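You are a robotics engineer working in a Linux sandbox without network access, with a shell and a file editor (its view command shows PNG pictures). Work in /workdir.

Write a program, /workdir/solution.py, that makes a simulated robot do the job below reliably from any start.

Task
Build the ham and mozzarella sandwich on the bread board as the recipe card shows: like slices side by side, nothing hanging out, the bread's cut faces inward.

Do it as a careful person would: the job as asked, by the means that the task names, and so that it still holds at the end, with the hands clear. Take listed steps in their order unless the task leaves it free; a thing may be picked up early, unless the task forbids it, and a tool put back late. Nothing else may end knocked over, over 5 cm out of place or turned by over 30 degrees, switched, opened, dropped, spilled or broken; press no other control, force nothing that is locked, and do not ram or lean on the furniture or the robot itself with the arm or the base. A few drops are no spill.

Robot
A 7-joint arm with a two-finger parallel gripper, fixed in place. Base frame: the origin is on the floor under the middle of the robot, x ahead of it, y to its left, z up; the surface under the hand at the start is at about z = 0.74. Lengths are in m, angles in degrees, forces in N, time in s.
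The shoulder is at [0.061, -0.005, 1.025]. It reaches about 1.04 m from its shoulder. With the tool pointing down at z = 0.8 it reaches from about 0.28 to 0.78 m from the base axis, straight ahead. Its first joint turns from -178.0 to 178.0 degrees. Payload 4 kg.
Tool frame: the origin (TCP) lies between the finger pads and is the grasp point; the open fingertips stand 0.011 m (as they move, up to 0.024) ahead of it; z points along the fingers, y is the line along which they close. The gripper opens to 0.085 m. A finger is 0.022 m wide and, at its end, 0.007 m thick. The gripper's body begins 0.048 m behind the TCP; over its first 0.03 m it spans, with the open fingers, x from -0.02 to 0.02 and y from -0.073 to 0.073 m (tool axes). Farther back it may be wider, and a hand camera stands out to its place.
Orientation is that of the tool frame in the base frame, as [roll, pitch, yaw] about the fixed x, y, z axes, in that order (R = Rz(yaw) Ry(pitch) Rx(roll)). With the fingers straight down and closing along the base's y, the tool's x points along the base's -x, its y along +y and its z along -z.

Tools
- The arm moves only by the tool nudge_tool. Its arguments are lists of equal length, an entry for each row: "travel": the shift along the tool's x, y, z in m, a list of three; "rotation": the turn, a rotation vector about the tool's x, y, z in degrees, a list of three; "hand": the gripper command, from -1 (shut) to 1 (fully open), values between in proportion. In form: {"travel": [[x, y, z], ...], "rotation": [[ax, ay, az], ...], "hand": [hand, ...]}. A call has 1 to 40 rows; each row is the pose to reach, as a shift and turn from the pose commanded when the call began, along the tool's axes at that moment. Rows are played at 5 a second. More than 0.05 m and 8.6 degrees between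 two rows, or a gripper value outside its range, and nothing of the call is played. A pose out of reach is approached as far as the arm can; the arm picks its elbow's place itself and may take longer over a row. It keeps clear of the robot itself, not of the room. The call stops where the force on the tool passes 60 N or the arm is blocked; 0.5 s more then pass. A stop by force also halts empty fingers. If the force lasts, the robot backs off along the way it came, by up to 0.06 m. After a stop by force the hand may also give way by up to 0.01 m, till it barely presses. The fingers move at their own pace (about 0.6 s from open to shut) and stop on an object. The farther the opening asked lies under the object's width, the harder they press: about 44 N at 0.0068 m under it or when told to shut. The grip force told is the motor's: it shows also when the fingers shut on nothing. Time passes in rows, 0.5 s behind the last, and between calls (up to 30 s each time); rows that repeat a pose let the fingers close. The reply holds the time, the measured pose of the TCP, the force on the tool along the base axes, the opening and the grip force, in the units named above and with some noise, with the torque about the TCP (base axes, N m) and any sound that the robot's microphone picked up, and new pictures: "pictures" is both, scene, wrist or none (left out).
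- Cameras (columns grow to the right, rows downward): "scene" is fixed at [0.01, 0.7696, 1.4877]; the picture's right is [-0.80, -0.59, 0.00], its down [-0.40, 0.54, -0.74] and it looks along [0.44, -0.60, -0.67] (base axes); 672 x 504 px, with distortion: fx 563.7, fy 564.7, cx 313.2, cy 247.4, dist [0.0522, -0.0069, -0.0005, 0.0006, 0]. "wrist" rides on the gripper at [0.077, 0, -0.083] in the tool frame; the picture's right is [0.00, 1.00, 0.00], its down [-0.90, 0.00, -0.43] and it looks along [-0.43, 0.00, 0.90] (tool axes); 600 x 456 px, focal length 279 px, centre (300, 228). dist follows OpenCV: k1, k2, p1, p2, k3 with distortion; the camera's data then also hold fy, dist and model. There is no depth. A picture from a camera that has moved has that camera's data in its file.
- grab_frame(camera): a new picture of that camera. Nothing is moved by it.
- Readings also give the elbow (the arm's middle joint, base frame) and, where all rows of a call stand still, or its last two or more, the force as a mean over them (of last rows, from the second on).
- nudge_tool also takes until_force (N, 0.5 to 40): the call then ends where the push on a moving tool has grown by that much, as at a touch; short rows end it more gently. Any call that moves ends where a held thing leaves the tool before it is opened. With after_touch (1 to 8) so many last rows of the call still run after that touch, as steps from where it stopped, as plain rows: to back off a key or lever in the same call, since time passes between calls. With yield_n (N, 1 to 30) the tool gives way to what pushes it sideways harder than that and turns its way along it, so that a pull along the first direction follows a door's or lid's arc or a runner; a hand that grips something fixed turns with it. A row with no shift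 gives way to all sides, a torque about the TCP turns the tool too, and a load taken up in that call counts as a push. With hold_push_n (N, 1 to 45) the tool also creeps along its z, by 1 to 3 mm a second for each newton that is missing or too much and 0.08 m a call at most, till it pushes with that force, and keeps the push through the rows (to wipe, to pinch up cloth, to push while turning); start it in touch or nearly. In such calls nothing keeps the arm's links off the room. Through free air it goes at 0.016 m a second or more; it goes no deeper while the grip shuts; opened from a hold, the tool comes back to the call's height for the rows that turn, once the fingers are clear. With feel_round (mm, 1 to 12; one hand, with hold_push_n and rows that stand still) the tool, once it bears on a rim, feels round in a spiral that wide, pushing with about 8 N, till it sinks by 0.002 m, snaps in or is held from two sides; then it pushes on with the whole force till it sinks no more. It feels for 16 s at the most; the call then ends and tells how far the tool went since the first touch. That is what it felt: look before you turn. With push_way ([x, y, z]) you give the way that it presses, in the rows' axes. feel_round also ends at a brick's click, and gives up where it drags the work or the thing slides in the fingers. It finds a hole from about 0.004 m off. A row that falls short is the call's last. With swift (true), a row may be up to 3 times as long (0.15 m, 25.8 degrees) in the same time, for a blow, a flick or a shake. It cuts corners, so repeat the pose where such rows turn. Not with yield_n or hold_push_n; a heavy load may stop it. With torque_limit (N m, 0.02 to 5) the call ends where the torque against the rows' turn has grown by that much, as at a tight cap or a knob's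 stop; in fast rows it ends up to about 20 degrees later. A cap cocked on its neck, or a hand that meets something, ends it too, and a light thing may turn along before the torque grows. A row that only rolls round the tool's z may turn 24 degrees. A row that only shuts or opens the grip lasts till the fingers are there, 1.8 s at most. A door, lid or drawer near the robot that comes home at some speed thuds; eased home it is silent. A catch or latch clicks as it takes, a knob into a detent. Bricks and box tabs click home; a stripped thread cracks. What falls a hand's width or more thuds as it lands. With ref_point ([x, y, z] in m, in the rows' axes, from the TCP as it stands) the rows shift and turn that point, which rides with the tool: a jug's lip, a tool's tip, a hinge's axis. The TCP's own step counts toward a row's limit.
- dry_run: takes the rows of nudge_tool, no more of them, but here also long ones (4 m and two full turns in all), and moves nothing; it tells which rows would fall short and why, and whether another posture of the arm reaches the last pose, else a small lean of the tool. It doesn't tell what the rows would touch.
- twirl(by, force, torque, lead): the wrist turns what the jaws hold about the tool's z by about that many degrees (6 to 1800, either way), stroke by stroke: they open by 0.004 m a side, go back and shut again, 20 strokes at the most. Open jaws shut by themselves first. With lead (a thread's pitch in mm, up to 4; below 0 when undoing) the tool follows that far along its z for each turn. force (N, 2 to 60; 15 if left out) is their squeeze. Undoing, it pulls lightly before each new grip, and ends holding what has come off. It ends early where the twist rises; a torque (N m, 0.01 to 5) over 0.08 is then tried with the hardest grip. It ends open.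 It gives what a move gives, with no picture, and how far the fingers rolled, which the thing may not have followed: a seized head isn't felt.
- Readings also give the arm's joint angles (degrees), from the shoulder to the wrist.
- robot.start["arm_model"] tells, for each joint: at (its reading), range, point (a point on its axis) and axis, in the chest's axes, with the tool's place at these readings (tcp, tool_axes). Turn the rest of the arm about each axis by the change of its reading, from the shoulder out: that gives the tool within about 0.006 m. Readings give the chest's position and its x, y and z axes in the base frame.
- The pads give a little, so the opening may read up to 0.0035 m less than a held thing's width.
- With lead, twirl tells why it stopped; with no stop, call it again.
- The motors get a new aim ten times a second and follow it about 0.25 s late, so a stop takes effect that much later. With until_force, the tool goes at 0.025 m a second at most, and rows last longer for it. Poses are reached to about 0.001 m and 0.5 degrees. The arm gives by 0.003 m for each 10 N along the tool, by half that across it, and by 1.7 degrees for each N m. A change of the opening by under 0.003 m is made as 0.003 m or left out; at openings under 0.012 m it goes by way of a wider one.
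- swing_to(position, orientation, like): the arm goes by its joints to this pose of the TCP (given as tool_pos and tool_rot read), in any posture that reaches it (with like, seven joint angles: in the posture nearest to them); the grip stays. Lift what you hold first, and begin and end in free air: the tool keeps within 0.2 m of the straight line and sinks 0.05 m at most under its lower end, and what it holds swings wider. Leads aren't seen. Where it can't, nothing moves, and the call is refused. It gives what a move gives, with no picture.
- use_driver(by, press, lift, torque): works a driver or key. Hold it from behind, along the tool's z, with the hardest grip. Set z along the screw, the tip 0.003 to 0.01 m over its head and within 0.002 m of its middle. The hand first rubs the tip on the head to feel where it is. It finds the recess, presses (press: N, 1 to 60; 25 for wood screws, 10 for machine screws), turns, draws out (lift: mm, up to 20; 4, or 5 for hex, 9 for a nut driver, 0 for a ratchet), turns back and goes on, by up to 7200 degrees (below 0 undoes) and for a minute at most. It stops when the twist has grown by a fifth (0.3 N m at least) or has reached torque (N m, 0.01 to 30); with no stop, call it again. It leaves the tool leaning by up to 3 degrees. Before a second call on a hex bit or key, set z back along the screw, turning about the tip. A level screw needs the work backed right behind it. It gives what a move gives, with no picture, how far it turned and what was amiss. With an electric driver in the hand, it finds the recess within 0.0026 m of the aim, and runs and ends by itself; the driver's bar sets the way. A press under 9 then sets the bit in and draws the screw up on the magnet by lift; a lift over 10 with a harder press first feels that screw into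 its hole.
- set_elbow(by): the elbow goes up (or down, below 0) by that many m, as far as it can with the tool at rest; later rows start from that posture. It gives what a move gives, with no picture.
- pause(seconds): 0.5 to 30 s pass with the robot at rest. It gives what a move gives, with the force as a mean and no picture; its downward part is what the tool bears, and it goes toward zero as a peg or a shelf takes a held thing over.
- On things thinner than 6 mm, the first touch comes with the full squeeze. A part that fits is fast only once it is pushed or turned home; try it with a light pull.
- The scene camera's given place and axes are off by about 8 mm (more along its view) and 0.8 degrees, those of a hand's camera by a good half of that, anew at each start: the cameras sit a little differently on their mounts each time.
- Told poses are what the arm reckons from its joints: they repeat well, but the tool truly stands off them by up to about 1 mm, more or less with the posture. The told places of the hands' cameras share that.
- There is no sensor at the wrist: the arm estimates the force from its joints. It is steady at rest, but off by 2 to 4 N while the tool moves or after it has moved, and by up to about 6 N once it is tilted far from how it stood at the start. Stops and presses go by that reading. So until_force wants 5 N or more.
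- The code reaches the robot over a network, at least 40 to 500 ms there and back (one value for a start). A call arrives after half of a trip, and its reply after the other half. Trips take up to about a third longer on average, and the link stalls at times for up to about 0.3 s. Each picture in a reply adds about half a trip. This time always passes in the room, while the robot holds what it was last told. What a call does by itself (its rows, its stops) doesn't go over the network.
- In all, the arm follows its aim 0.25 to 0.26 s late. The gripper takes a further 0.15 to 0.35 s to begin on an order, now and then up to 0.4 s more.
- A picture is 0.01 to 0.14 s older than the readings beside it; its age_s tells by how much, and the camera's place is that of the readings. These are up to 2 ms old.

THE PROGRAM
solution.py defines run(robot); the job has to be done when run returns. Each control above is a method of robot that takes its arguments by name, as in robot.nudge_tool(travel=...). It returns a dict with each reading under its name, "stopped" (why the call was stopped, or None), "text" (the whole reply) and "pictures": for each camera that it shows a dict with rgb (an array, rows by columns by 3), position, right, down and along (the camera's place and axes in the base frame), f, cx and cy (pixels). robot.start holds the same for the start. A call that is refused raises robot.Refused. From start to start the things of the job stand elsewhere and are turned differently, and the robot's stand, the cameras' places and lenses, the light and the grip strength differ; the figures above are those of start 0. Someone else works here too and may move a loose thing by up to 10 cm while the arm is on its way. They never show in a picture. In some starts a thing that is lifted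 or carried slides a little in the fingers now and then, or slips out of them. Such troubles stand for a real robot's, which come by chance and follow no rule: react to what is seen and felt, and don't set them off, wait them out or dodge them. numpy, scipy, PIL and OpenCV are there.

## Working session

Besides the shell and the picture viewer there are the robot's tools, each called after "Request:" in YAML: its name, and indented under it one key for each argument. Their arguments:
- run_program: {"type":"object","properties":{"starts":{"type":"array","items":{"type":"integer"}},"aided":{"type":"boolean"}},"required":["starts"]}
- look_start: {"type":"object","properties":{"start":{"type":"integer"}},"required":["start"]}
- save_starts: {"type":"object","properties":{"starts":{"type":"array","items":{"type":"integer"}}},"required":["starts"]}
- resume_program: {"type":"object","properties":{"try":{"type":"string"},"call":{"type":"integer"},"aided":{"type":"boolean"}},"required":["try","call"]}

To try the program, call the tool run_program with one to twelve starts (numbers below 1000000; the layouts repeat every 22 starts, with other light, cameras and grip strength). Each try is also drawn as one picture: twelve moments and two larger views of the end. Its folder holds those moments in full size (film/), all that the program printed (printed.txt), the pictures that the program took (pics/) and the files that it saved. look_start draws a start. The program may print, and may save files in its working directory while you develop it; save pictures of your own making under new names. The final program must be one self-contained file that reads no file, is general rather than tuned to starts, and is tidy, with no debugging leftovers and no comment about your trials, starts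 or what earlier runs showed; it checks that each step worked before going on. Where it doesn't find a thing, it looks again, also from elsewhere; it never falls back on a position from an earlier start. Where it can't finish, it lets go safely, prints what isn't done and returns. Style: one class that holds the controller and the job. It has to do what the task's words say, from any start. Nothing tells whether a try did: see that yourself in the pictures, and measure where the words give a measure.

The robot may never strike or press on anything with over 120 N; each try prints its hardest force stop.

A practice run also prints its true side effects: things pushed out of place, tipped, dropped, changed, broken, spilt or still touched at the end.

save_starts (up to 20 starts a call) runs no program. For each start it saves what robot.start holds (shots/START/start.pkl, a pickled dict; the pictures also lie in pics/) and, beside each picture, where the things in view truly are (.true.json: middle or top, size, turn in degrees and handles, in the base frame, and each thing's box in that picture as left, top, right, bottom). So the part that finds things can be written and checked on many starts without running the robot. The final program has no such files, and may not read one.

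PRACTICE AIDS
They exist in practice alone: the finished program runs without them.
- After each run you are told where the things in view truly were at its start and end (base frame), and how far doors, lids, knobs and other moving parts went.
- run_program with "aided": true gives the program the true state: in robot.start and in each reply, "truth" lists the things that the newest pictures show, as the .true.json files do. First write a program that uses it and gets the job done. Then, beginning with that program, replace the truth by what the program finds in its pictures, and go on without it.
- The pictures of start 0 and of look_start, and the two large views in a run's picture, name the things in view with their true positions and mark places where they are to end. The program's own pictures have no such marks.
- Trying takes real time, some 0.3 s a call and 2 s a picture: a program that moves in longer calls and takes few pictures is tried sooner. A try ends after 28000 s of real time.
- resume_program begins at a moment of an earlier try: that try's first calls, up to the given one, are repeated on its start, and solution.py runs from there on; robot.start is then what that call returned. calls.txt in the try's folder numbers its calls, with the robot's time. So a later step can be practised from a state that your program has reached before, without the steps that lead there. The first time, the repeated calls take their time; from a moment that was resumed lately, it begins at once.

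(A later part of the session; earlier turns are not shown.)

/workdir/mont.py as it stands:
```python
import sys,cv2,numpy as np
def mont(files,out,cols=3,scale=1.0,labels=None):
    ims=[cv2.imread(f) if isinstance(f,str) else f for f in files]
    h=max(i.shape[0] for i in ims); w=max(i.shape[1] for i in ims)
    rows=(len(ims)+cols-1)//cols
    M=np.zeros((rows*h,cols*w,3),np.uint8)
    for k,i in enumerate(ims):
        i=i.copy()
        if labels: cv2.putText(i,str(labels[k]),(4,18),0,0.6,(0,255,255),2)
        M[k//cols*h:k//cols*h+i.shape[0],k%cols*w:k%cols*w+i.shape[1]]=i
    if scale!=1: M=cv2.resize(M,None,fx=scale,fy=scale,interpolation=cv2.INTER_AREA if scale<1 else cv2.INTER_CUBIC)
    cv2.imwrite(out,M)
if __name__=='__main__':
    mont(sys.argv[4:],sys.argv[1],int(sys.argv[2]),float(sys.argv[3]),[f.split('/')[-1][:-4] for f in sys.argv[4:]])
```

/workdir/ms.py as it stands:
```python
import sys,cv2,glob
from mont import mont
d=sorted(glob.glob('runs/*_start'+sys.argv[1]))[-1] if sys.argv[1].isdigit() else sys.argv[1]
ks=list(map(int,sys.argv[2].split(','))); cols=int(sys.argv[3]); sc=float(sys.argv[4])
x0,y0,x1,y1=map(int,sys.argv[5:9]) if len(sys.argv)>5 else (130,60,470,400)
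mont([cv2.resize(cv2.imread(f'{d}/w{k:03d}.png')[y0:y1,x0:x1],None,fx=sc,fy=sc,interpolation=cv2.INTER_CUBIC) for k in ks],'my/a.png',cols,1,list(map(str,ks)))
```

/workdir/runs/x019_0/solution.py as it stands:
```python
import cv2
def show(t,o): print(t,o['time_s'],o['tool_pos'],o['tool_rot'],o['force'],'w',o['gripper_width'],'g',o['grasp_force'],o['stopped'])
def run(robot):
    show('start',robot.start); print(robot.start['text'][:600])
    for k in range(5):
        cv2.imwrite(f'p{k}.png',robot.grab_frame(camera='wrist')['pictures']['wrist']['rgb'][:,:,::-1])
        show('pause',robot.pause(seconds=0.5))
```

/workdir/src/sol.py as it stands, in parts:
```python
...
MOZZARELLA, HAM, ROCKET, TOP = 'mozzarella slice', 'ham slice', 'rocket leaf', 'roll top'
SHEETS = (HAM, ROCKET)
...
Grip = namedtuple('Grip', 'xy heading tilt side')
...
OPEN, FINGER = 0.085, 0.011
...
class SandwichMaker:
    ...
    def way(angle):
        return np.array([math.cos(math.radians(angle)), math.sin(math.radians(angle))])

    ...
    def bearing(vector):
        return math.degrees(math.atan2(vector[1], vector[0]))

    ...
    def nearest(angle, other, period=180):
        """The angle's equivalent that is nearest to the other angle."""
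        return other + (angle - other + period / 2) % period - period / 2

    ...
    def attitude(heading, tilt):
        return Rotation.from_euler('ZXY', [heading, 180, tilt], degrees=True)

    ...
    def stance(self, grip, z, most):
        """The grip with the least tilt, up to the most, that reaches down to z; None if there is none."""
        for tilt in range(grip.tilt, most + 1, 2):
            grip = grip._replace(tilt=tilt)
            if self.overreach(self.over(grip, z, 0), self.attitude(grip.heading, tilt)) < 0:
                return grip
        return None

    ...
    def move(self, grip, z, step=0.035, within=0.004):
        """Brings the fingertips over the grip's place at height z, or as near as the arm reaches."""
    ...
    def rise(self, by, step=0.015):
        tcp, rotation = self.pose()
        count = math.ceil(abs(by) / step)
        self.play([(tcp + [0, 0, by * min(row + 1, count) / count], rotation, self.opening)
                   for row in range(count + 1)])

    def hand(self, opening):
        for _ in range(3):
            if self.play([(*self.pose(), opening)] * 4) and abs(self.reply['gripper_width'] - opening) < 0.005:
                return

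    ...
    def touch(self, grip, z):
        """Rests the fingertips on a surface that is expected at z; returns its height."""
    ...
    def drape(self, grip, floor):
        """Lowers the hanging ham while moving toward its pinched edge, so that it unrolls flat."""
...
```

Request:
run_program:
  starts: [18,40,41]
  aided: true

```text
start 18: the program ran to its end; ended at 131 s after 76 calls; force stops 0; side effects: none; picture: runs/038_start18/film.png
truly, at the start (base frame, m): roll bottom middle [0.465, 0.509, 0.753], turned -88.0 degrees; courgette slice middle [0.635, 0.516, 0.747], turned -88.0 degrees; tomato slice middle [0.436, -0.033, 0.748], turned -36.0 degrees; tomato slice middle [0.443, -0.14, 0.748], turned 14.0 degrees; mozzarella slice middle [0.507, -0.028, 0.749]; mozzarella slice middle [0.515, -0.136, 0.749]; ham slice middle [0.585, -0.023, 0.745], its own corners [[0.556, 0.007, 0.745], [0.56, -0.056, 0.745], [0.615, -0.053, 0.745], [0.611, 0.012, 0.745]], 100% lying open; ham slice middle [0.592, -0.13, 0.745], its own corners [[0.562, -0.1, 0.745], [0.567, -0.164, 0.745], [0.622, -0.16, 0.745], [0.618, -0.096, 0.745]], 100% lying open; rocket leaf middle [0.655, -0.018, 0.745], its own corners [[0.641, 0.005, 0.745], [0.644, -0.043, 0.745], [0.67, -0.042, 0.745], [0.667, 0.008, 0.745]], 100% lying open; rocket leaf middle [0.662, -0.126, 0.745], its own corners [[0.647, -0.102, 0.746], [0.651, -0.151, 0.746], [0.676, -0.149, 0.746], [0.674, -0.1, 0.746]], 100% lying open; roll top middle [0.55, 0.513, 0.756], turned -88.0 degrees; bread board middle [0.554, 0.214, 0.748], turned 178.0 degrees; blue platter middle [0.552, -0.079, 0.745], turned -86.0 degrees
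truly, at the end (base frame, m): roll bottom middle [0.465, 0.509, 0.753], turned -88.0 degrees; courgette slice middle [0.635, 0.516, 0.747], turned -88.0 degrees; tomato slice middle [0.436, -0.033, 0.748], turned -36.0 degrees; tomato slice middle [0.443, -0.14, 0.748], turned 14.0 degrees; mozzarella slice middle [0.508, -0.028, 0.749]; mozzarella slice middle [0.515, -0.136, 0.749]; ham slice middle [0.585, -0.023, 0.745], its own corners [[0.556, 0.007, 0.745], [0.56, -0.056, 0.745], [0.615, -0.053, 0.745], [0.611, 0.012, 0.745]], 100% lying open; ham slice middle [0.592, -0.131, 0.745], its own corners [[0.562, -0.1, 0.745], [0.567, -0.164, 0.745], [0.622, -0.16, 0.745], [0.618, -0.096, 0.745]], 100% lying open; rocket leaf middle [0.655, -0.02, 0.751], its own corners [[0.645, 0.004, 0.75], [0.648, -0.045, 0.748], [0.664, -0.045, 0.748], [0.661, 0.005, 0.75]], 85% lying open; rocket leaf middle [0.661, -0.127, 0.758], its own corners [[0.651, -0.123, 0.771], [0.657, -0.139, 0.757], [0.671, -0.127, 0.76], [0.668, -0.114, 0.767]], 37% lying open; roll top middle [0.55, 0.513, 0.756], turned -88.0 degrees; bread board middle [0.554, 0.214, 0.748], turned 178.0 degrees; blue platter middle [0.552, -0.079, 0.745], turned -86.0 degrees; recipe card middle [0.888, 0.131, 0.873], turned -93.0 degrees

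start 40: the program ran to its end; ended at 201 s after 114 calls; force stops 0; side effects: none; picture: runs/038_start40/film.png
truly, at the start (base frame, m): roll bottom middle [0.465, 0.509, 0.753], turned -88.0 degrees; courgette slice middle [0.635, 0.516, 0.747], turned -88.0 degrees; tomato slice middle [0.436, -0.033, 0.748], turned -36.0 degrees; tomato slice middle [0.443, -0.14, 0.748], turned 14.0 degrees; mozzarella slice middle [0.507, -0.028, 0.749]; mozzarella slice middle [0.515, -0.136, 0.749]; ham slice middle [0.585, -0.023, 0.745], its own corners [[0.556, 0.007, 0.745], [0.56, -0.056, 0.745], [0.615, -0.053, 0.745], [0.611, 0.012, 0.745]], 100% lying open; ham slice middle [0.592, -0.13, 0.745], its own corners [[0.562, -0.1, 0.745], [0.567, -0.164, 0.745], [0.622, -0.16, 0.745], [0.618, -0.096, 0.745]], 100% lying open; rocket leaf middle [0.655, -0.018, 0.745], its own corners [[0.641, 0.005, 0.745], [0.644, -0.043, 0.745], [0.67, -0.042, 0.745], [0.667, 0.008, 0.745]], 100% lying open; rocket leaf middle [0.662, -0.126, 0.745], its own corners [[0.647, -0.102, 0.746], [0.651, -0.151, 0.746], [0.676, -0.149, 0.746], [0.674, -0.1, 0.746]], 100% lying open; roll top middle [0.55, 0.513, 0.756], turned -88.0 degrees; bread board middle [0.554, 0.214, 0.748], turned 178.0 degrees; blue platter middle [0.552, -0.079, 0.745], turned -86.0 degrees
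truly, at the end (base frame, m): roll bottom middle [0.465, 0.509, 0.753], turned -88.0 degrees; courgette slice middle [0.635, 0.516, 0.747], turned -88.0 degrees; tomato slice middle [0.436, -0.033, 0.748], turned -36.0 degrees; tomato slice middle [0.443, -0.14, 0.748], turned 14.0 degrees; mozzarella slice middle [0.508, -0.028, 0.749]; mozzarella slice middle [0.516, -0.136, 0.749]; ham slice middle [0.585, -0.023, 0.745], its own corners [[0.556, 0.007, 0.745], [0.56, -0.056, 0.745], [0.615, -0.053, 0.745], [0.611, 0.012, 0.745]], 100% lying open; ham slice middle [0.592, -0.13, 0.745], its own corners [[0.562, -0.1, 0.745], [0.567, -0.164, 0.745], [0.622, -0.16, 0.745], [0.618, -0.096, 0.745]], 100% lying open; rocket leaf middle [0.658, -0.023, 0.751], its own corners [[0.65, 0.002, 0.75], [0.651, -0.047, 0.748], [0.667, -0.047, 0.748], [0.664, 0.003, 0.75]], 68% lying open; rocket leaf middle [0.665, -0.128, 0.751], its own corners [[0.65, -0.106, 0.751], [0.66, -0.154, 0.749], [0.679, -0.15, 0.749], [0.67, -0.102, 0.75]], 98% lying open; roll top middle [0.55, 0.513, 0.756], turned -88.0 degrees; bread board middle [0.554, 0.214, 0.748], turned 178.0 degrees; blue platter middle [0.552, -0.079, 0.745], turned -86.0 degrees; recipe card middle [0.888, 0.131, 0.873], turned -93.0 degrees

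start 41: the program ran to its end; ended at 174 s after 112 calls; force stops 0; side effects: none; picture: runs/038_start41/film.png
truly, at the start (base frame, m): roll bottom middle [0.491, 0.585, 0.753], turned -98.0 degrees; courgette slice middle [0.659, 0.56, 0.747], turned -98.0 degrees; tomato slice middle [0.519, -0.017, 0.748], turned -37.0 degrees; tomato slice middle [0.525, -0.125, 0.748], turned 13.0 degrees; mozzarella slice middle [0.591, -0.012, 0.749]; mozzarella slice middle [0.598, -0.12, 0.749]; ham slice middle [0.669, -0.008, 0.745], its own corners [[0.639, 0.022, 0.745], [0.643, -0.042, 0.745], [0.698, -0.039, 0.745], [0.695, 0.026, 0.745]], 100% lying open; ham slice middle [0.675, -0.116, 0.745], its own corners [[0.645, -0.085, 0.745], [0.649, -0.149, 0.745], [0.704, -0.146, 0.745], [0.701, -0.082, 0.745]], 100% lying open; rocket leaf middle [0.739, -0.004, 0.745], its own corners [[0.724, 0.019, 0.745], [0.727, -0.029, 0.745], [0.753, -0.028, 0.745], [0.75, 0.021, 0.745]], 100% lying open; rocket leaf middle [0.745, -0.112, 0.745], its own corners [[0.73, -0.088, 0.746], [0.733, -0.137, 0.746], [0.759, -0.135, 0.746], [0.757, -0.086, 0.746]], 100% lying open; roll top middle [0.575, 0.572, 0.756], turned -98.0 degrees; bread board middle [0.555, 0.245, 0.748], turned -84.0 degrees
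truly, at the end (base frame, m): roll bottom middle [0.491, 0.585, 0.753], turned -98.0 degrees; courgette slice middle [0.659, 0.56, 0.747], turned -98.0 degrees; tomato slice middle [0.519, -0.017, 0.748], turned -37.0 degrees; tomato slice middle [0.525, -0.125, 0.748], turned 13.0 degrees; mozzarella slice middle [0.591, -0.012, 0.749]; mozzarella slice middle [0.598, -0.12, 0.749]; ham slice middle [0.669, -0.008, 0.745], its own corners [[0.639, 0.022, 0.745], [0.643, -0.041, 0.745], [0.698, -0.039, 0.745], [0.695, 0.026, 0.745]], 100% lying open; ham slice middle [0.675, -0.116, 0.745], its own corners [[0.645, -0.085, 0.745], [0.649, -0.149, 0.745], [0.704, -0.146, 0.745], [0.701, -0.082, 0.745]], 100% lying open; rocket leaf middle [0.739, -0.007, 0.751], its own corners [[0.727, 0.016, 0.751], [0.734, -0.032, 0.748], [0.75, -0.03, 0.748], [0.743, 0.019, 0.75]], 83% lying open; rocket leaf middle [0.746, -0.114, 0.752], its own corners [[0.734, -0.091, 0.751], [0.741, -0.139, 0.749], [0.757, -0.137, 0.749], [0.751, -0.089, 0.751]], 87% lying open; roll top middle [0.575, 0.572, 0.756], turned -98.0 degrees; bread board middle [0.555, 0.245, 0.748], turned -84.0 degrees; blue platter middle [0.635, -0.064, 0.745], turned -87.0 degrees
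```

```bash
cd /workdir; for d in runs/038_*; do echo $d; cat $d/o.txt; done
```

```text
runs/038_start18
n5.0 c-1.5 fl0.4 0 1.5s w2.3 z10 op0.57 z11 op0.53 laid z7 op0.85 k 2
n5.0 c-1.5 fl0.3 1 1.1s w2.3 z7 op0.51 z6 op0.53 laid z7 op0.87 k 5
n5.0 c-1.5 fl0.1 2 1.5s w4.8 z7 op0.38 z7 op0.49 laid z7 op0.85 k 8
n7.0 c-1.5 fl0.2 0 1.6s w7.1 z12 op0.20 z14 op0.17 laid z14 op0.37 k 11
runs/038_start40
n5.0 c-1.5 fl-0.7 0 1.6s w2.9 z9 op0.45 z9 op0.43 laid z7 op0.81 k 2
n5.0 c-1.5 fl-0.7 1 1.2s w2.9 z7 op0.43 z7 op0.45 laid z7 op0.74 k 5
n5.0 c-1.5 fl-0.6 2 1.2s w4.0 z7 op0.38 z8 op0.38 laid z7 op0.68 k 8
n7.0 c-1.5 fl-0.8 0 1.6s w6.4 z7 op0.48 z9 op0.46 laid z7 op0.98 k 11
n7.0 c-1.5 fl-0.6 1 1.6s w7.2 z8 op0.46 z7 op0.52 laid z7 op0.96 k 14
n7.0 c-1.5 fl-0.5 2 1.2s w6.1 z7 op0.50 z8 op0.59 laid z7 op0.98 k 17
runs/038_start41
n7.0 c-1.5 fl0.1 0 1.0s w6.4 z9 op0.53 z9 op0.49 laid z7 op0.96 k 2
n7.0 c-1.5 fl-0.0 1 1.0s w6.4 z6 op0.60 z5 op0.57 laid z7 op0.96 k 5
n7.0 c-1.5 fl-0.2 2 1.1s w2.7 z6 op0.43 z6 op0.49 laid z7 op0.83 k 8
n5.0 c-1.5 fl-0.0 0 1.0s w2.4 z7 op0.39 z7 op0.46 laid z7 op0.92 k 11
n5.0 c-1.5 fl-0.0 1 1.5s w4.8 z7 op0.46 z7 op0.46 laid z8 op0.98 k 14
n5.0 c-1.5 fl0.2 2 1.5s w2.4 z7 op0.41 z7 op0.48 laid z8 op0.87 k 17
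```

```bash
cd /workdir; python3 ms.py runs/038_start18 0,2,9,10,11 5 1.3 200 130 400 400; cp my/a.png my/b.png; python3 ms.py runs/038_start40 0,2,8,9,11 5 1.3 200 130 400 400; python3 -c "
import cv2,numpy as np
cv2.imwrite('my/c.png',np.vstack([cv2.imread('my/b.png'),cv2.imread('my/a.png')]))"
```

```text
(no output)
```

View /workdir/my/c.png

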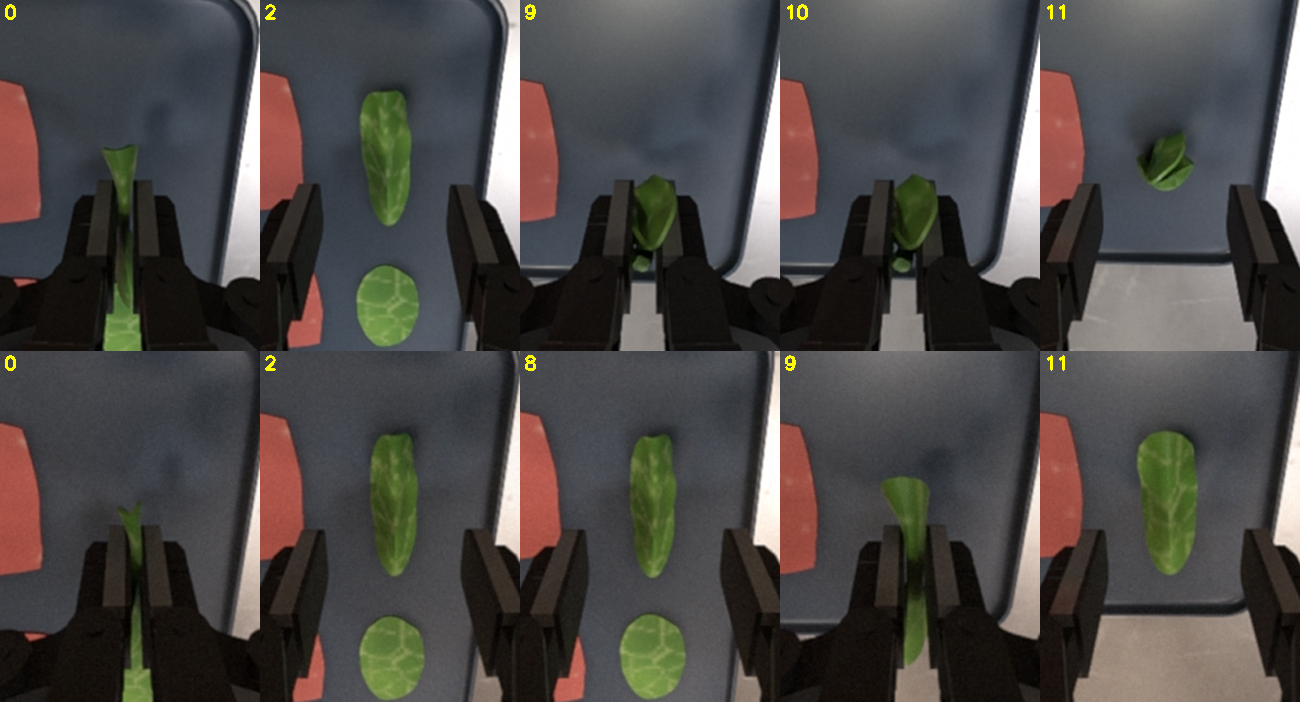

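```bash
cd /workdir
cat > exp/r5.py <<'E'


import os
CASES=[(.028,.024),(.022,.0265)]
def run(robot):
    s=SandwichMaker(robot); k=[0]
    leaves=[t for t in robot.start['truth'] if t['name']==ROCKET]
    seed=int(leaves[0]['centre'][0]*1000)
    def truth(xy):
        o=robot.grab_frame(camera='wrist'); cv2.imwrite('w%03d.png'%k[0],o['pictures']['wrist']['rgb'][:,:,::-1]); k[0]+=1
        return min((t for t in o['truth'] if t['name']==ROCKET),key=lambda t:np.hypot(*(t['centre'][:2]-xy)))
    def yaw(t):
        q=np.array(t['own_corners']); e=max([q[1]-q[0],q[2]-q[1]],key=np.linalg.norm); return s.nearest(s.bearing(e),90)
    def show(t,g,z):
        q=np.array(t['own_corners']+[t['centre']]); way=g.side*s.way(g.heading-90)
        return 'op%.2f '%t['lies_open']+' '.join('(%.0f,%.0f,%.0f)'%((p[:2]-g.xy)@way*1000,(p[:2]-g.xy)@s.way(g.heading)*1000,(p[2]-z)*1000) for p in q)
    home = s.attitude(90, 0).as_euler('xyz', degrees=True).tolist()
    s.reply = robot.swing_to(position=[0.52, 0, 1.04], orientation=home, like=[0, 25, 0, 85, 0, 70, 90])
    for i,t in enumerate(leaves):
        w0,off=CASES[(seed+i)%len(CASES)]
        side=1 if (seed//2)%2 else -1
        h=yaw(t)-90; way=side*s.way(h-90); c=np.array(t['centre'][:2])
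        g=s.stance(Grip(c+off*way,h,0,side),.744,20); s.opening=w0; s.move(g,.775,step=.045,within=.001)
        f=open('o.txt','a')
        for rep in range(3):
            floor=s.touch(g,.744); s.rise(-.0025); s.hand(0); w=s.reply['gripper_width']
            print('w0 %.0f side %d tilt %d fl%.1f w%.1f g%.0f'%(w0*1000,side,g.tilt,floor*1000-744,w*1000,s.reply['grasp_force']),file=f)
            if w>.0012: break
            s.hand(w0); s.rise(.03); t=truth(g.xy); print('  miss',show(t,g,.744),file=f); g=g._replace(xy=np.array(t['centre'][:2])+off*way); s.move(g,.775,within=.001)
        s.move(g,floor+.07,step=.015); print('  up  ',show(truth(g.xy),g,floor+.07),file=f)
        s.move(g._replace(xy=g.xy+[-.05,.02],heading=g.heading+70),floor+.07,step=.03); s.move(g,floor+.07,step=.03)
        print('  up  ',show(truth(g.xy),g,floor+.07),file=f)
        s.drape(g,floor); s.rise(.04); s.hand(OPEN); print('  laid',show(truth(g.xy),g,.744),'k',k[0]-1,file=f); f.close()
    s.rise(.05)
E
cat src/sol.py exp/r5.py > solution.py; python3 -c "import solution"
```

```text
(no output)
```

Request:
run_program:
  starts: [18,41,13]
  aided: true

```text
start 18: the program ran to its end; ended at 77 s after 43 calls; force stops 0; side effects: none; picture: runs/039_start18/film.png
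truly, at the start (base frame, m): roll bottom middle [0.465, 0.509, 0.753], turned -88.0 degrees; courgette slice middle [0.635, 0.516, 0.747], turned -88.0 degrees; tomato slice middle [0.436, -0.033, 0.748], turned -36.0 degrees; tomato slice middle [0.443, -0.14, 0.748], turned 14.0 degrees; mozzarella slice middle [0.507, -0.028, 0.749]; mozzarella slice middle [0.515, -0.136, 0.749]; ham slice middle [0.585, -0.023, 0.745], its own corners [[0.556, 0.007, 0.745], [0.56, -0.056, 0.745], [0.615, -0.053, 0.745], [0.611, 0.012, 0.745]], 100% lying open; ham slice middle [0.592, -0.13, 0.745], its own corners [[0.562, -0.1, 0.745], [0.567, -0.164, 0.745], [0.622, -0.16, 0.745], [0.618, -0.096, 0.745]], 100% lying open; rocket leaf middle [0.655, -0.018, 0.745], its own corners [[0.641, 0.005, 0.745], [0.644, -0.043, 0.745], [0.67, -0.042, 0.745], [0.667, 0.008, 0.745]], 100% lying open; rocket leaf middle [0.662, -0.126, 0.745], its own corners [[0.647, -0.102, 0.746], [0.651, -0.151, 0.746], [0.676, -0.149, 0.746], [0.674, -0.1, 0.746]], 100% lying open; roll top middle [0.55, 0.513, 0.756], turned -88.0 degrees; bread board middle [0.554, 0.214, 0.748], turned 178.0 degrees; blue platter middle [0.552, -0.079, 0.745], turned -86.0 degrees
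truly, at the end (base frame, m): roll bottom middle [0.465, 0.509, 0.753], turned -88.0 degrees; courgette slice middle [0.635, 0.516, 0.747], turned -88.0 degrees; tomato slice middle [0.436, -0.033, 0.748], turned -36.0 degrees; tomato slice middle [0.443, -0.14, 0.748], turned 14.0 degrees; mozzarella slice middle [0.508, -0.028, 0.749]; mozzarella slice middle [0.515, -0.136, 0.749]; ham slice middle [0.585, -0.023, 0.745], its own corners [[0.556, 0.007, 0.745], [0.56, -0.056, 0.745], [0.615, -0.053, 0.745], [0.611, 0.012, 0.745]], 100% lying open; ham slice middle [0.592, -0.131, 0.745], its own corners [[0.562, -0.1, 0.745], [0.567, -0.164, 0.745], [0.622, -0.16, 0.745], [0.618, -0.096, 0.745]], 100% lying open; rocket leaf middle [0.661, -0.019, 0.747], its own corners [[0.654, 0.006, 0.745], [0.646, -0.037, 0.752], [0.666, -0.039, 0.756], [0.68, 0.0, 0.745]], 100% lying open; rocket leaf middle [0.662, -0.126, 0.746], its own corners [[0.649, -0.102, 0.746], [0.651, -0.149, 0.748], [0.672, -0.144, 0.756], [0.675, -0.102, 0.746]], 100% lying open; roll top middle [0.55, 0.513, 0.756], turned -88.0 degrees; bread board middle [0.554, 0.214, 0.748], turned 178.0 degrees; blue platter middle [0.552, -0.079, 0.745], turned -86.0 degrees; recipe card middle [0.888, 0.131, 0.873], turned -93.0 degrees

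start 41: the program ran to its end; ended at 68 s after 45 calls; force stops 0; side effects: none; picture: runs/039_start41/film.png
truly, at the start (base frame, m): roll bottom middle [0.491, 0.585, 0.753], turned -98.0 degrees; courgette slice middle [0.659, 0.56, 0.747], turned -98.0 degrees; tomato slice middle [0.519, -0.017, 0.748], turned -37.0 degrees; tomato slice middle [0.525, -0.125, 0.748], turned 13.0 degrees; mozzarella slice middle [0.591, -0.012, 0.749]; mozzarella slice middle [0.598, -0.12, 0.749]; ham slice middle [0.669, -0.008, 0.745], its own corners [[0.639, 0.022, 0.745], [0.643, -0.042, 0.745], [0.698, -0.039, 0.745], [0.695, 0.026, 0.745]], 100% lying open; ham slice middle [0.675, -0.116, 0.745], its own corners [[0.645, -0.085, 0.745], [0.649, -0.149, 0.745], [0.704, -0.146, 0.745], [0.701, -0.082, 0.745]], 100% lying open; rocket leaf middle [0.739, -0.004, 0.745], its own corners [[0.724, 0.019, 0.745], [0.727, -0.029, 0.745], [0.753, -0.028, 0.745], [0.75, 0.021, 0.745]], 100% lying open; rocket leaf middle [0.745, -0.112, 0.745], its own corners [[0.73, -0.088, 0.746], [0.733, -0.137, 0.746], [0.759, -0.135, 0.746], [0.757, -0.086, 0.746]], 100% lying open; roll top middle [0.575, 0.572, 0.756], turned -98.0 degrees; bread board middle [0.555, 0.245, 0.748], turned -84.0 degrees
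truly, at the end (base frame, m): roll bottom middle [0.491, 0.585, 0.753], turned -98.0 degrees; courgette slice middle [0.659, 0.56, 0.747], turned -98.0 degrees; tomato slice middle [0.519, -0.017, 0.748], turned -37.0 degrees; tomato slice middle [0.525, -0.125, 0.748], turned 13.0 degrees; mozzarella slice middle [0.591, -0.012, 0.749]; mozzarella slice middle [0.598, -0.12, 0.749]; ham slice middle [0.669, -0.008, 0.745], its own corners [[0.639, 0.022, 0.745], [0.643, -0.042, 0.745], [0.698, -0.039, 0.745], [0.695, 0.026, 0.745]], 100% lying open; ham slice middle [0.675, -0.116, 0.745], its own corners [[0.645, -0.085, 0.745], [0.649, -0.149, 0.745], [0.704, -0.146, 0.745], [0.701, -0.082, 0.745]], 100% lying open; rocket leaf middle [0.742, -0.003, 0.747], its own corners [[0.736, 0.023, 0.745], [0.727, -0.021, 0.754], [0.745, -0.028, 0.754], [0.761, 0.016, 0.745]], 100% lying open; rocket leaf middle [0.745, -0.11, 0.746], its own corners [[0.733, -0.085, 0.746], [0.733, -0.132, 0.748], [0.753, -0.127, 0.757], [0.759, -0.087, 0.746]], 100% lying open; roll top middle [0.575, 0.572, 0.756], turned -98.0 degrees; bread board middle [0.555, 0.245, 0.748], turned -84.0 degrees; blue platter middle [0.635, -0.064, 0.745], turned -87.0 degrees

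start 13: the program ran to its end; ended at 70 s after 44 calls; force stops 0; side effects: none; picture: runs/039_start13/film.png
truly, at the start (base frame, m): roll bottom middle [0.409, 0.464, 0.753], turned -92.0 degrees; courgette slice middle [0.579, 0.457, 0.747], turned -92.0 degrees; tomato slice middle [0.398, -0.086, 0.748], turned -47.0 degrees; tomato slice middle [0.386, -0.193, 0.748], turned 3.0 degrees; mozzarella slice middle [0.47, -0.094, 0.749]; mozzarella slice middle [0.458, -0.201, 0.749]; ham slice middle [0.547, -0.103, 0.745], its own corners [[0.523, -0.068, 0.745], [0.516, -0.131, 0.745], [0.571, -0.138, 0.745], [0.579, -0.074, 0.745]], 100% lying open; ham slice middle [0.535, -0.21, 0.745], its own corners [[0.51, -0.175, 0.745], [0.504, -0.239, 0.745], [0.558, -0.245, 0.745], [0.566, -0.181, 0.745]], 100% lying open; rocket leaf middle [0.616, -0.111, 0.745], its own corners [[0.606, -0.085, 0.745], [0.601, -0.134, 0.745], [0.627, -0.137, 0.745], [0.632, -0.088, 0.745]], 100% lying open; rocket leaf middle [0.604, -0.218, 0.745], its own corners [[0.594, -0.192, 0.746], [0.589, -0.241, 0.746], [0.614, -0.244, 0.746], [0.62, -0.195, 0.746]], 100% lying open; roll top middle [0.494, 0.46, 0.756], turned -92.0 degrees; bread board middle [0.509, 0.17, 0.748], turned 159.0 degrees; blue platter middle [0.504, -0.152, 0.745], turned -97.0 degrees; recipe card middle [0.818, 0.142, 0.873], turned -97.0 degrees
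truly, at the end (base frame, m): roll bottom middle [0.409, 0.464, 0.753], turned -92.0 degrees; courgette slice middle [0.579, 0.457, 0.747], turned -92.0 degrees; tomato slice middle [0.398, -0.086, 0.748], turned -47.0 degrees; tomato slice middle [0.386, -0.193, 0.748], turned 3.0 degrees; mozzarella slice middle [0.47, -0.094, 0.749]; mozzarella slice middle [0.458, -0.201, 0.749]; ham slice middle [0.547, -0.103, 0.745], its own corners [[0.523, -0.068, 0.745], [0.516, -0.131, 0.745], [0.571, -0.138, 0.745], [0.579, -0.074, 0.745]], 100% lying open; ham slice middle [0.535, -0.21, 0.745], its own corners [[0.51, -0.175, 0.745], [0.504, -0.239, 0.745], [0.558, -0.245, 0.745], [0.566, -0.181, 0.745]], 100% lying open; rocket leaf middle [0.615, -0.108, 0.747], its own corners [[0.606, -0.085, 0.75], [0.599, -0.128, 0.745], [0.624, -0.133, 0.745], [0.629, -0.089, 0.747]], 100% lying open; rocket leaf middle [0.601, -0.217, 0.746], its own corners [[0.596, -0.195, 0.757], [0.583, -0.236, 0.746], [0.607, -0.243, 0.746], [0.618, -0.198, 0.748]], 100% lying open; roll top middle [0.494, 0.46, 0.756], turned -92.0 degrees; bread board middle [0.509, 0.17, 0.748], turned 159.0 degrees; blue platter middle [0.504, -0.152, 0.745], turned -97.0 degrees; recipe card middle [0.818, 0.142, 0.873], turned -97.0 degrees
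```

```bash
cd /workdir; for d in runs/039_*; do echo $d; cat $d/o.txt; done; python3 - <<'E'
import glob,cv2,numpy as np
rows=[]
for d in sorted(glob.glob('runs/039_*')):
    fs=sorted(glob.glob(d+'/w0*.png'))[:7]
    im=[cv2.imread(f)[130:380,200:400] for f in fs]; im+= [im[0]*0]*(7-len(im))
    rows.append(np.hstack(im))
cv2.imwrite('my/c.png',np.vstack(rows))
E
```

```text
runs/039_start13
w0 28 side -1 tilt 0 fl1.7 w2.4 g36
  up   op0.87 (5,-12,-6) (-28,-12,-21) (-29,15,-20) (4,9,-6) (-11,1,-11)
  up   op0.87 (5,-10,-3) (-28,-11,-18) (-28,16,-17) (5,10,-3) (-10,2,-8)
  laid op1.00 (1,-13,6) (-43,-15,1) (-45,10,1) (-1,11,3) (-21,-1,3) k 2
w0 22 side -1 tilt 0 fl1.6 w2.0 g37
  up   op0.92 (1,-13,5) (-37,-10,-21) (-34,16,-20) (2,11,-1) (-15,1,-11)
  up   op0.83 (2,-11,7) (-33,-8,-24) (-31,17,-24) (2,13,1) (-13,3,-12)
  laid op1.00 (-4,-10,13) (-47,-19,2) (-51,6,2) (-5,12,4) (-26,-3,2) k 5
runs/039_start18
w0 22 side 1 tilt 0 fl1.6 w1.6 g45
  up   op0.96 (-39,-14,4) (1,-14,-2) (0,11,2) (-41,10,-5) (-18,-2,-2)
  up   op0.96 (-42,-3,-15) (-1,-11,-5) (-1,12,4) (-37,23,-14) (-18,4,-8)
  laid op1.00 (-51,0,1) (-8,-10,8) (-5,10,12) (-43,26,1) (-25,6,3) k 2
w0 28 side 1 tilt 0 fl1.6 w2.1 g45
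  up   op0.96 (-39,-18,1) (1,-12,0) (1,9,5) (-40,8,1) (-17,-3,-2)
  up   op0.96 (-39,-18,1) (0,-11,2) (-0,10,8) (-41,8,2) (-18,-2,0)
  laid op1.00 (-49,-11,2) (-2,-13,4) (-5,9,12) (-47,15,2) (-24,0,2) k 5
runs/039_start41
w0 22 side 1 tilt 0 fl1.3 w1.6 g43
  up   op0.87 (-33,-17,-23) (1,-14,-0) (1,7,4) (-36,9,-23) (-15,-3,-12)
  up   op1.00 (-40,-10,-6) (1,-11,3) (0,8,8) (-41,16,-5) (-18,1,-3)
  laid op1.00 (-54,-1,1) (-10,-13,10) (-2,4,10) (-45,23,1) (-27,3,3) k 2
w0 28 side 1 tilt 0 fl1.5 w2.0 g42
  up   op1.00 (-38,-16,0) (0,-14,-1) (1,9,4) (-38,10,1) (-16,-3,-3)
  up   op0.96 (-39,-15,-3) (0,-13,2) (1,9,8) (-39,11,-1) (-17,-1,-2)
  laid op1.00 (-52,-10,2) (-5,-13,4) (-9,7,13) (-48,16,2) (-26,0,2) k 5
```

View /workdir/my/c.png

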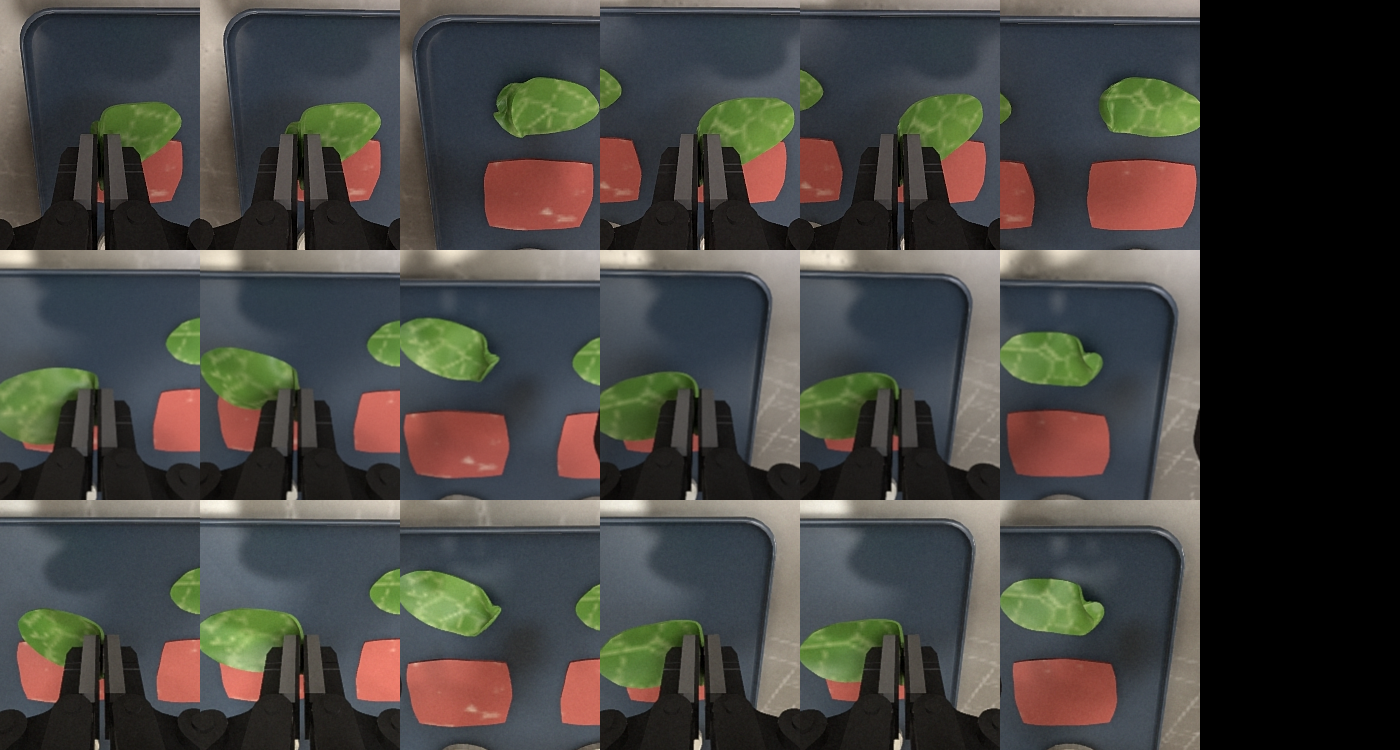

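```bash
cd /workdir
ls exp; cat exp/g1.py | head -50; for d in runs/02[1-6]*; do ls $d | grep "txt" | tr '\n' ' '; echo $d; done; head -c 2500 runs/021*/printed.txt
```

```text
base.py
d1.py
d2.py
e1.py
e10.py
e11.py
e12.py
e13.py
e2.py
e3.py
e4.py
e5.py
e6.py
e7.py
e8.py
e9.py
full.py
g1.py
g2.py
g3.py
g4.py
g5.py
g6.py
h1.py
lib.py
r1.py
r2.py
r3.py
r4.py
r5.py


def run(robot):
    s=SandwichMaker(robot); s.opening=0.062
    def h(w,n=2):
        t=s.reply['time_s']
        s.play([(*s.pose(),w/1000)]*n); r=s.reply
        print('  cmd %.1f w %.1f g %.1f dt %.1f'%(w,r['gripper_width']*1000,r['grasp_force'],r['time_s']-t),'LEFT' if r['stopped'] else '',end=';')
    for target in [48.5,48,47.5,47,46.5,46,45.5,45,44.5,44,43.5,43]:
        h(target+10); h(target+3.1); h(target,4); print()
calls.txt printed.txt runs/021_start7
calls.txt printed.txt runs/022_start7
calls.txt printed.txt runs/023_start7
calls.txt printed.txt runs/024_start7
calls.txt printed.txt runs/025_start7
calls.txt printed.txt runs/026_start7
  cmd 58.5 w 58.9 g 0.0 dt 1.8 ;  cmd 51.6 w 52.1 g 0.2 dt 1.5 ;  cmd 48.5 w 48.9 g 0.0 dt 1.7 ;
  cmd 58.0 w 58.1 g 0.0 dt 1.5 ;  cmd 51.1 w 50.8 g 0.1 dt 1.5 ;  cmd 48.0 w 48.1 g 0.1 dt 1.7 ;
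  cmd 57.5 w 58.1 g 0.1 dt 1.7 ;  cmd 50.6 w 50.8 g 0.1 dt 1.7 ;  cmd 47.5 w 48.1 g 0.0 dt 1.7 ;
  cmd 57.0 w 56.7 g 0.0 dt 1.6 ;  cmd 50.1 w 50.0 g 0.1 dt 1.7 ;  cmd 47.0 w 47.5 g 0.2 dt 1.8 ;
  cmd 56.5 w 56.4 g 0.2 dt 1.7 ;  cmd 49.6 w 49.1 g 0.0 dt 1.7 ;  cmd 46.5 w 47.3 g 1.5 dt 1.7 ;
  cmd 56.0 w 55.9 g 0.1 dt 1.7 ;  cmd 49.1 w 48.9 g 0.1 dt 1.7 ;  cmd 46.0 w 46.7 g 2.0 dt 1.7 ;
  cmd 55.5 w 55.6 g 0.1 dt 1.7 ;  cmd 48.6 w 48.9 g 0.1 dt 1.6 ;  cmd 45.5 w 48.9 g 2.2 dt 2.4 LEFT;
  cmd 55.0 w 55.6 g 0.0 dt 1.6 ;  cmd 48.1 w 48.3 g 0.0 dt 1.7 ;  cmd 45.0 w 45.6 g 0.1 dt 1.7 ;
  cmd 54.5 w 54.3 g 0.0 dt 1.7 ;  cmd 47.6 w 47.5 g 0.2 dt 1.7 ;  cmd 44.5 w 44.8 g 0.4 dt 1.7 ;
  cmd 54.0 w 53.7 g 0.0 dt 1.7 ;  cmd 47.1 w 46.7 g 0.1 dt 1.5 ;  cmd 44.0 w 44.3 g 1.6 dt 1.7 ;
  cmd 53.5 w 53.2 g 0.1 dt 1.7 ;  cmd 46.6 w 47.3 g 0.1 dt 1.6 ;  cmd 43.5 w 44.0 g 1.8 dt 1.7 ;
  cmd 53.0 w 52.9 g 0.0 dt 1.7 ;  cmd 46.1 w 45.9 g 0.1 dt 1.7 ;  cmd 43.0 w 43.5 g 2.2 dt 1.7 ;
```

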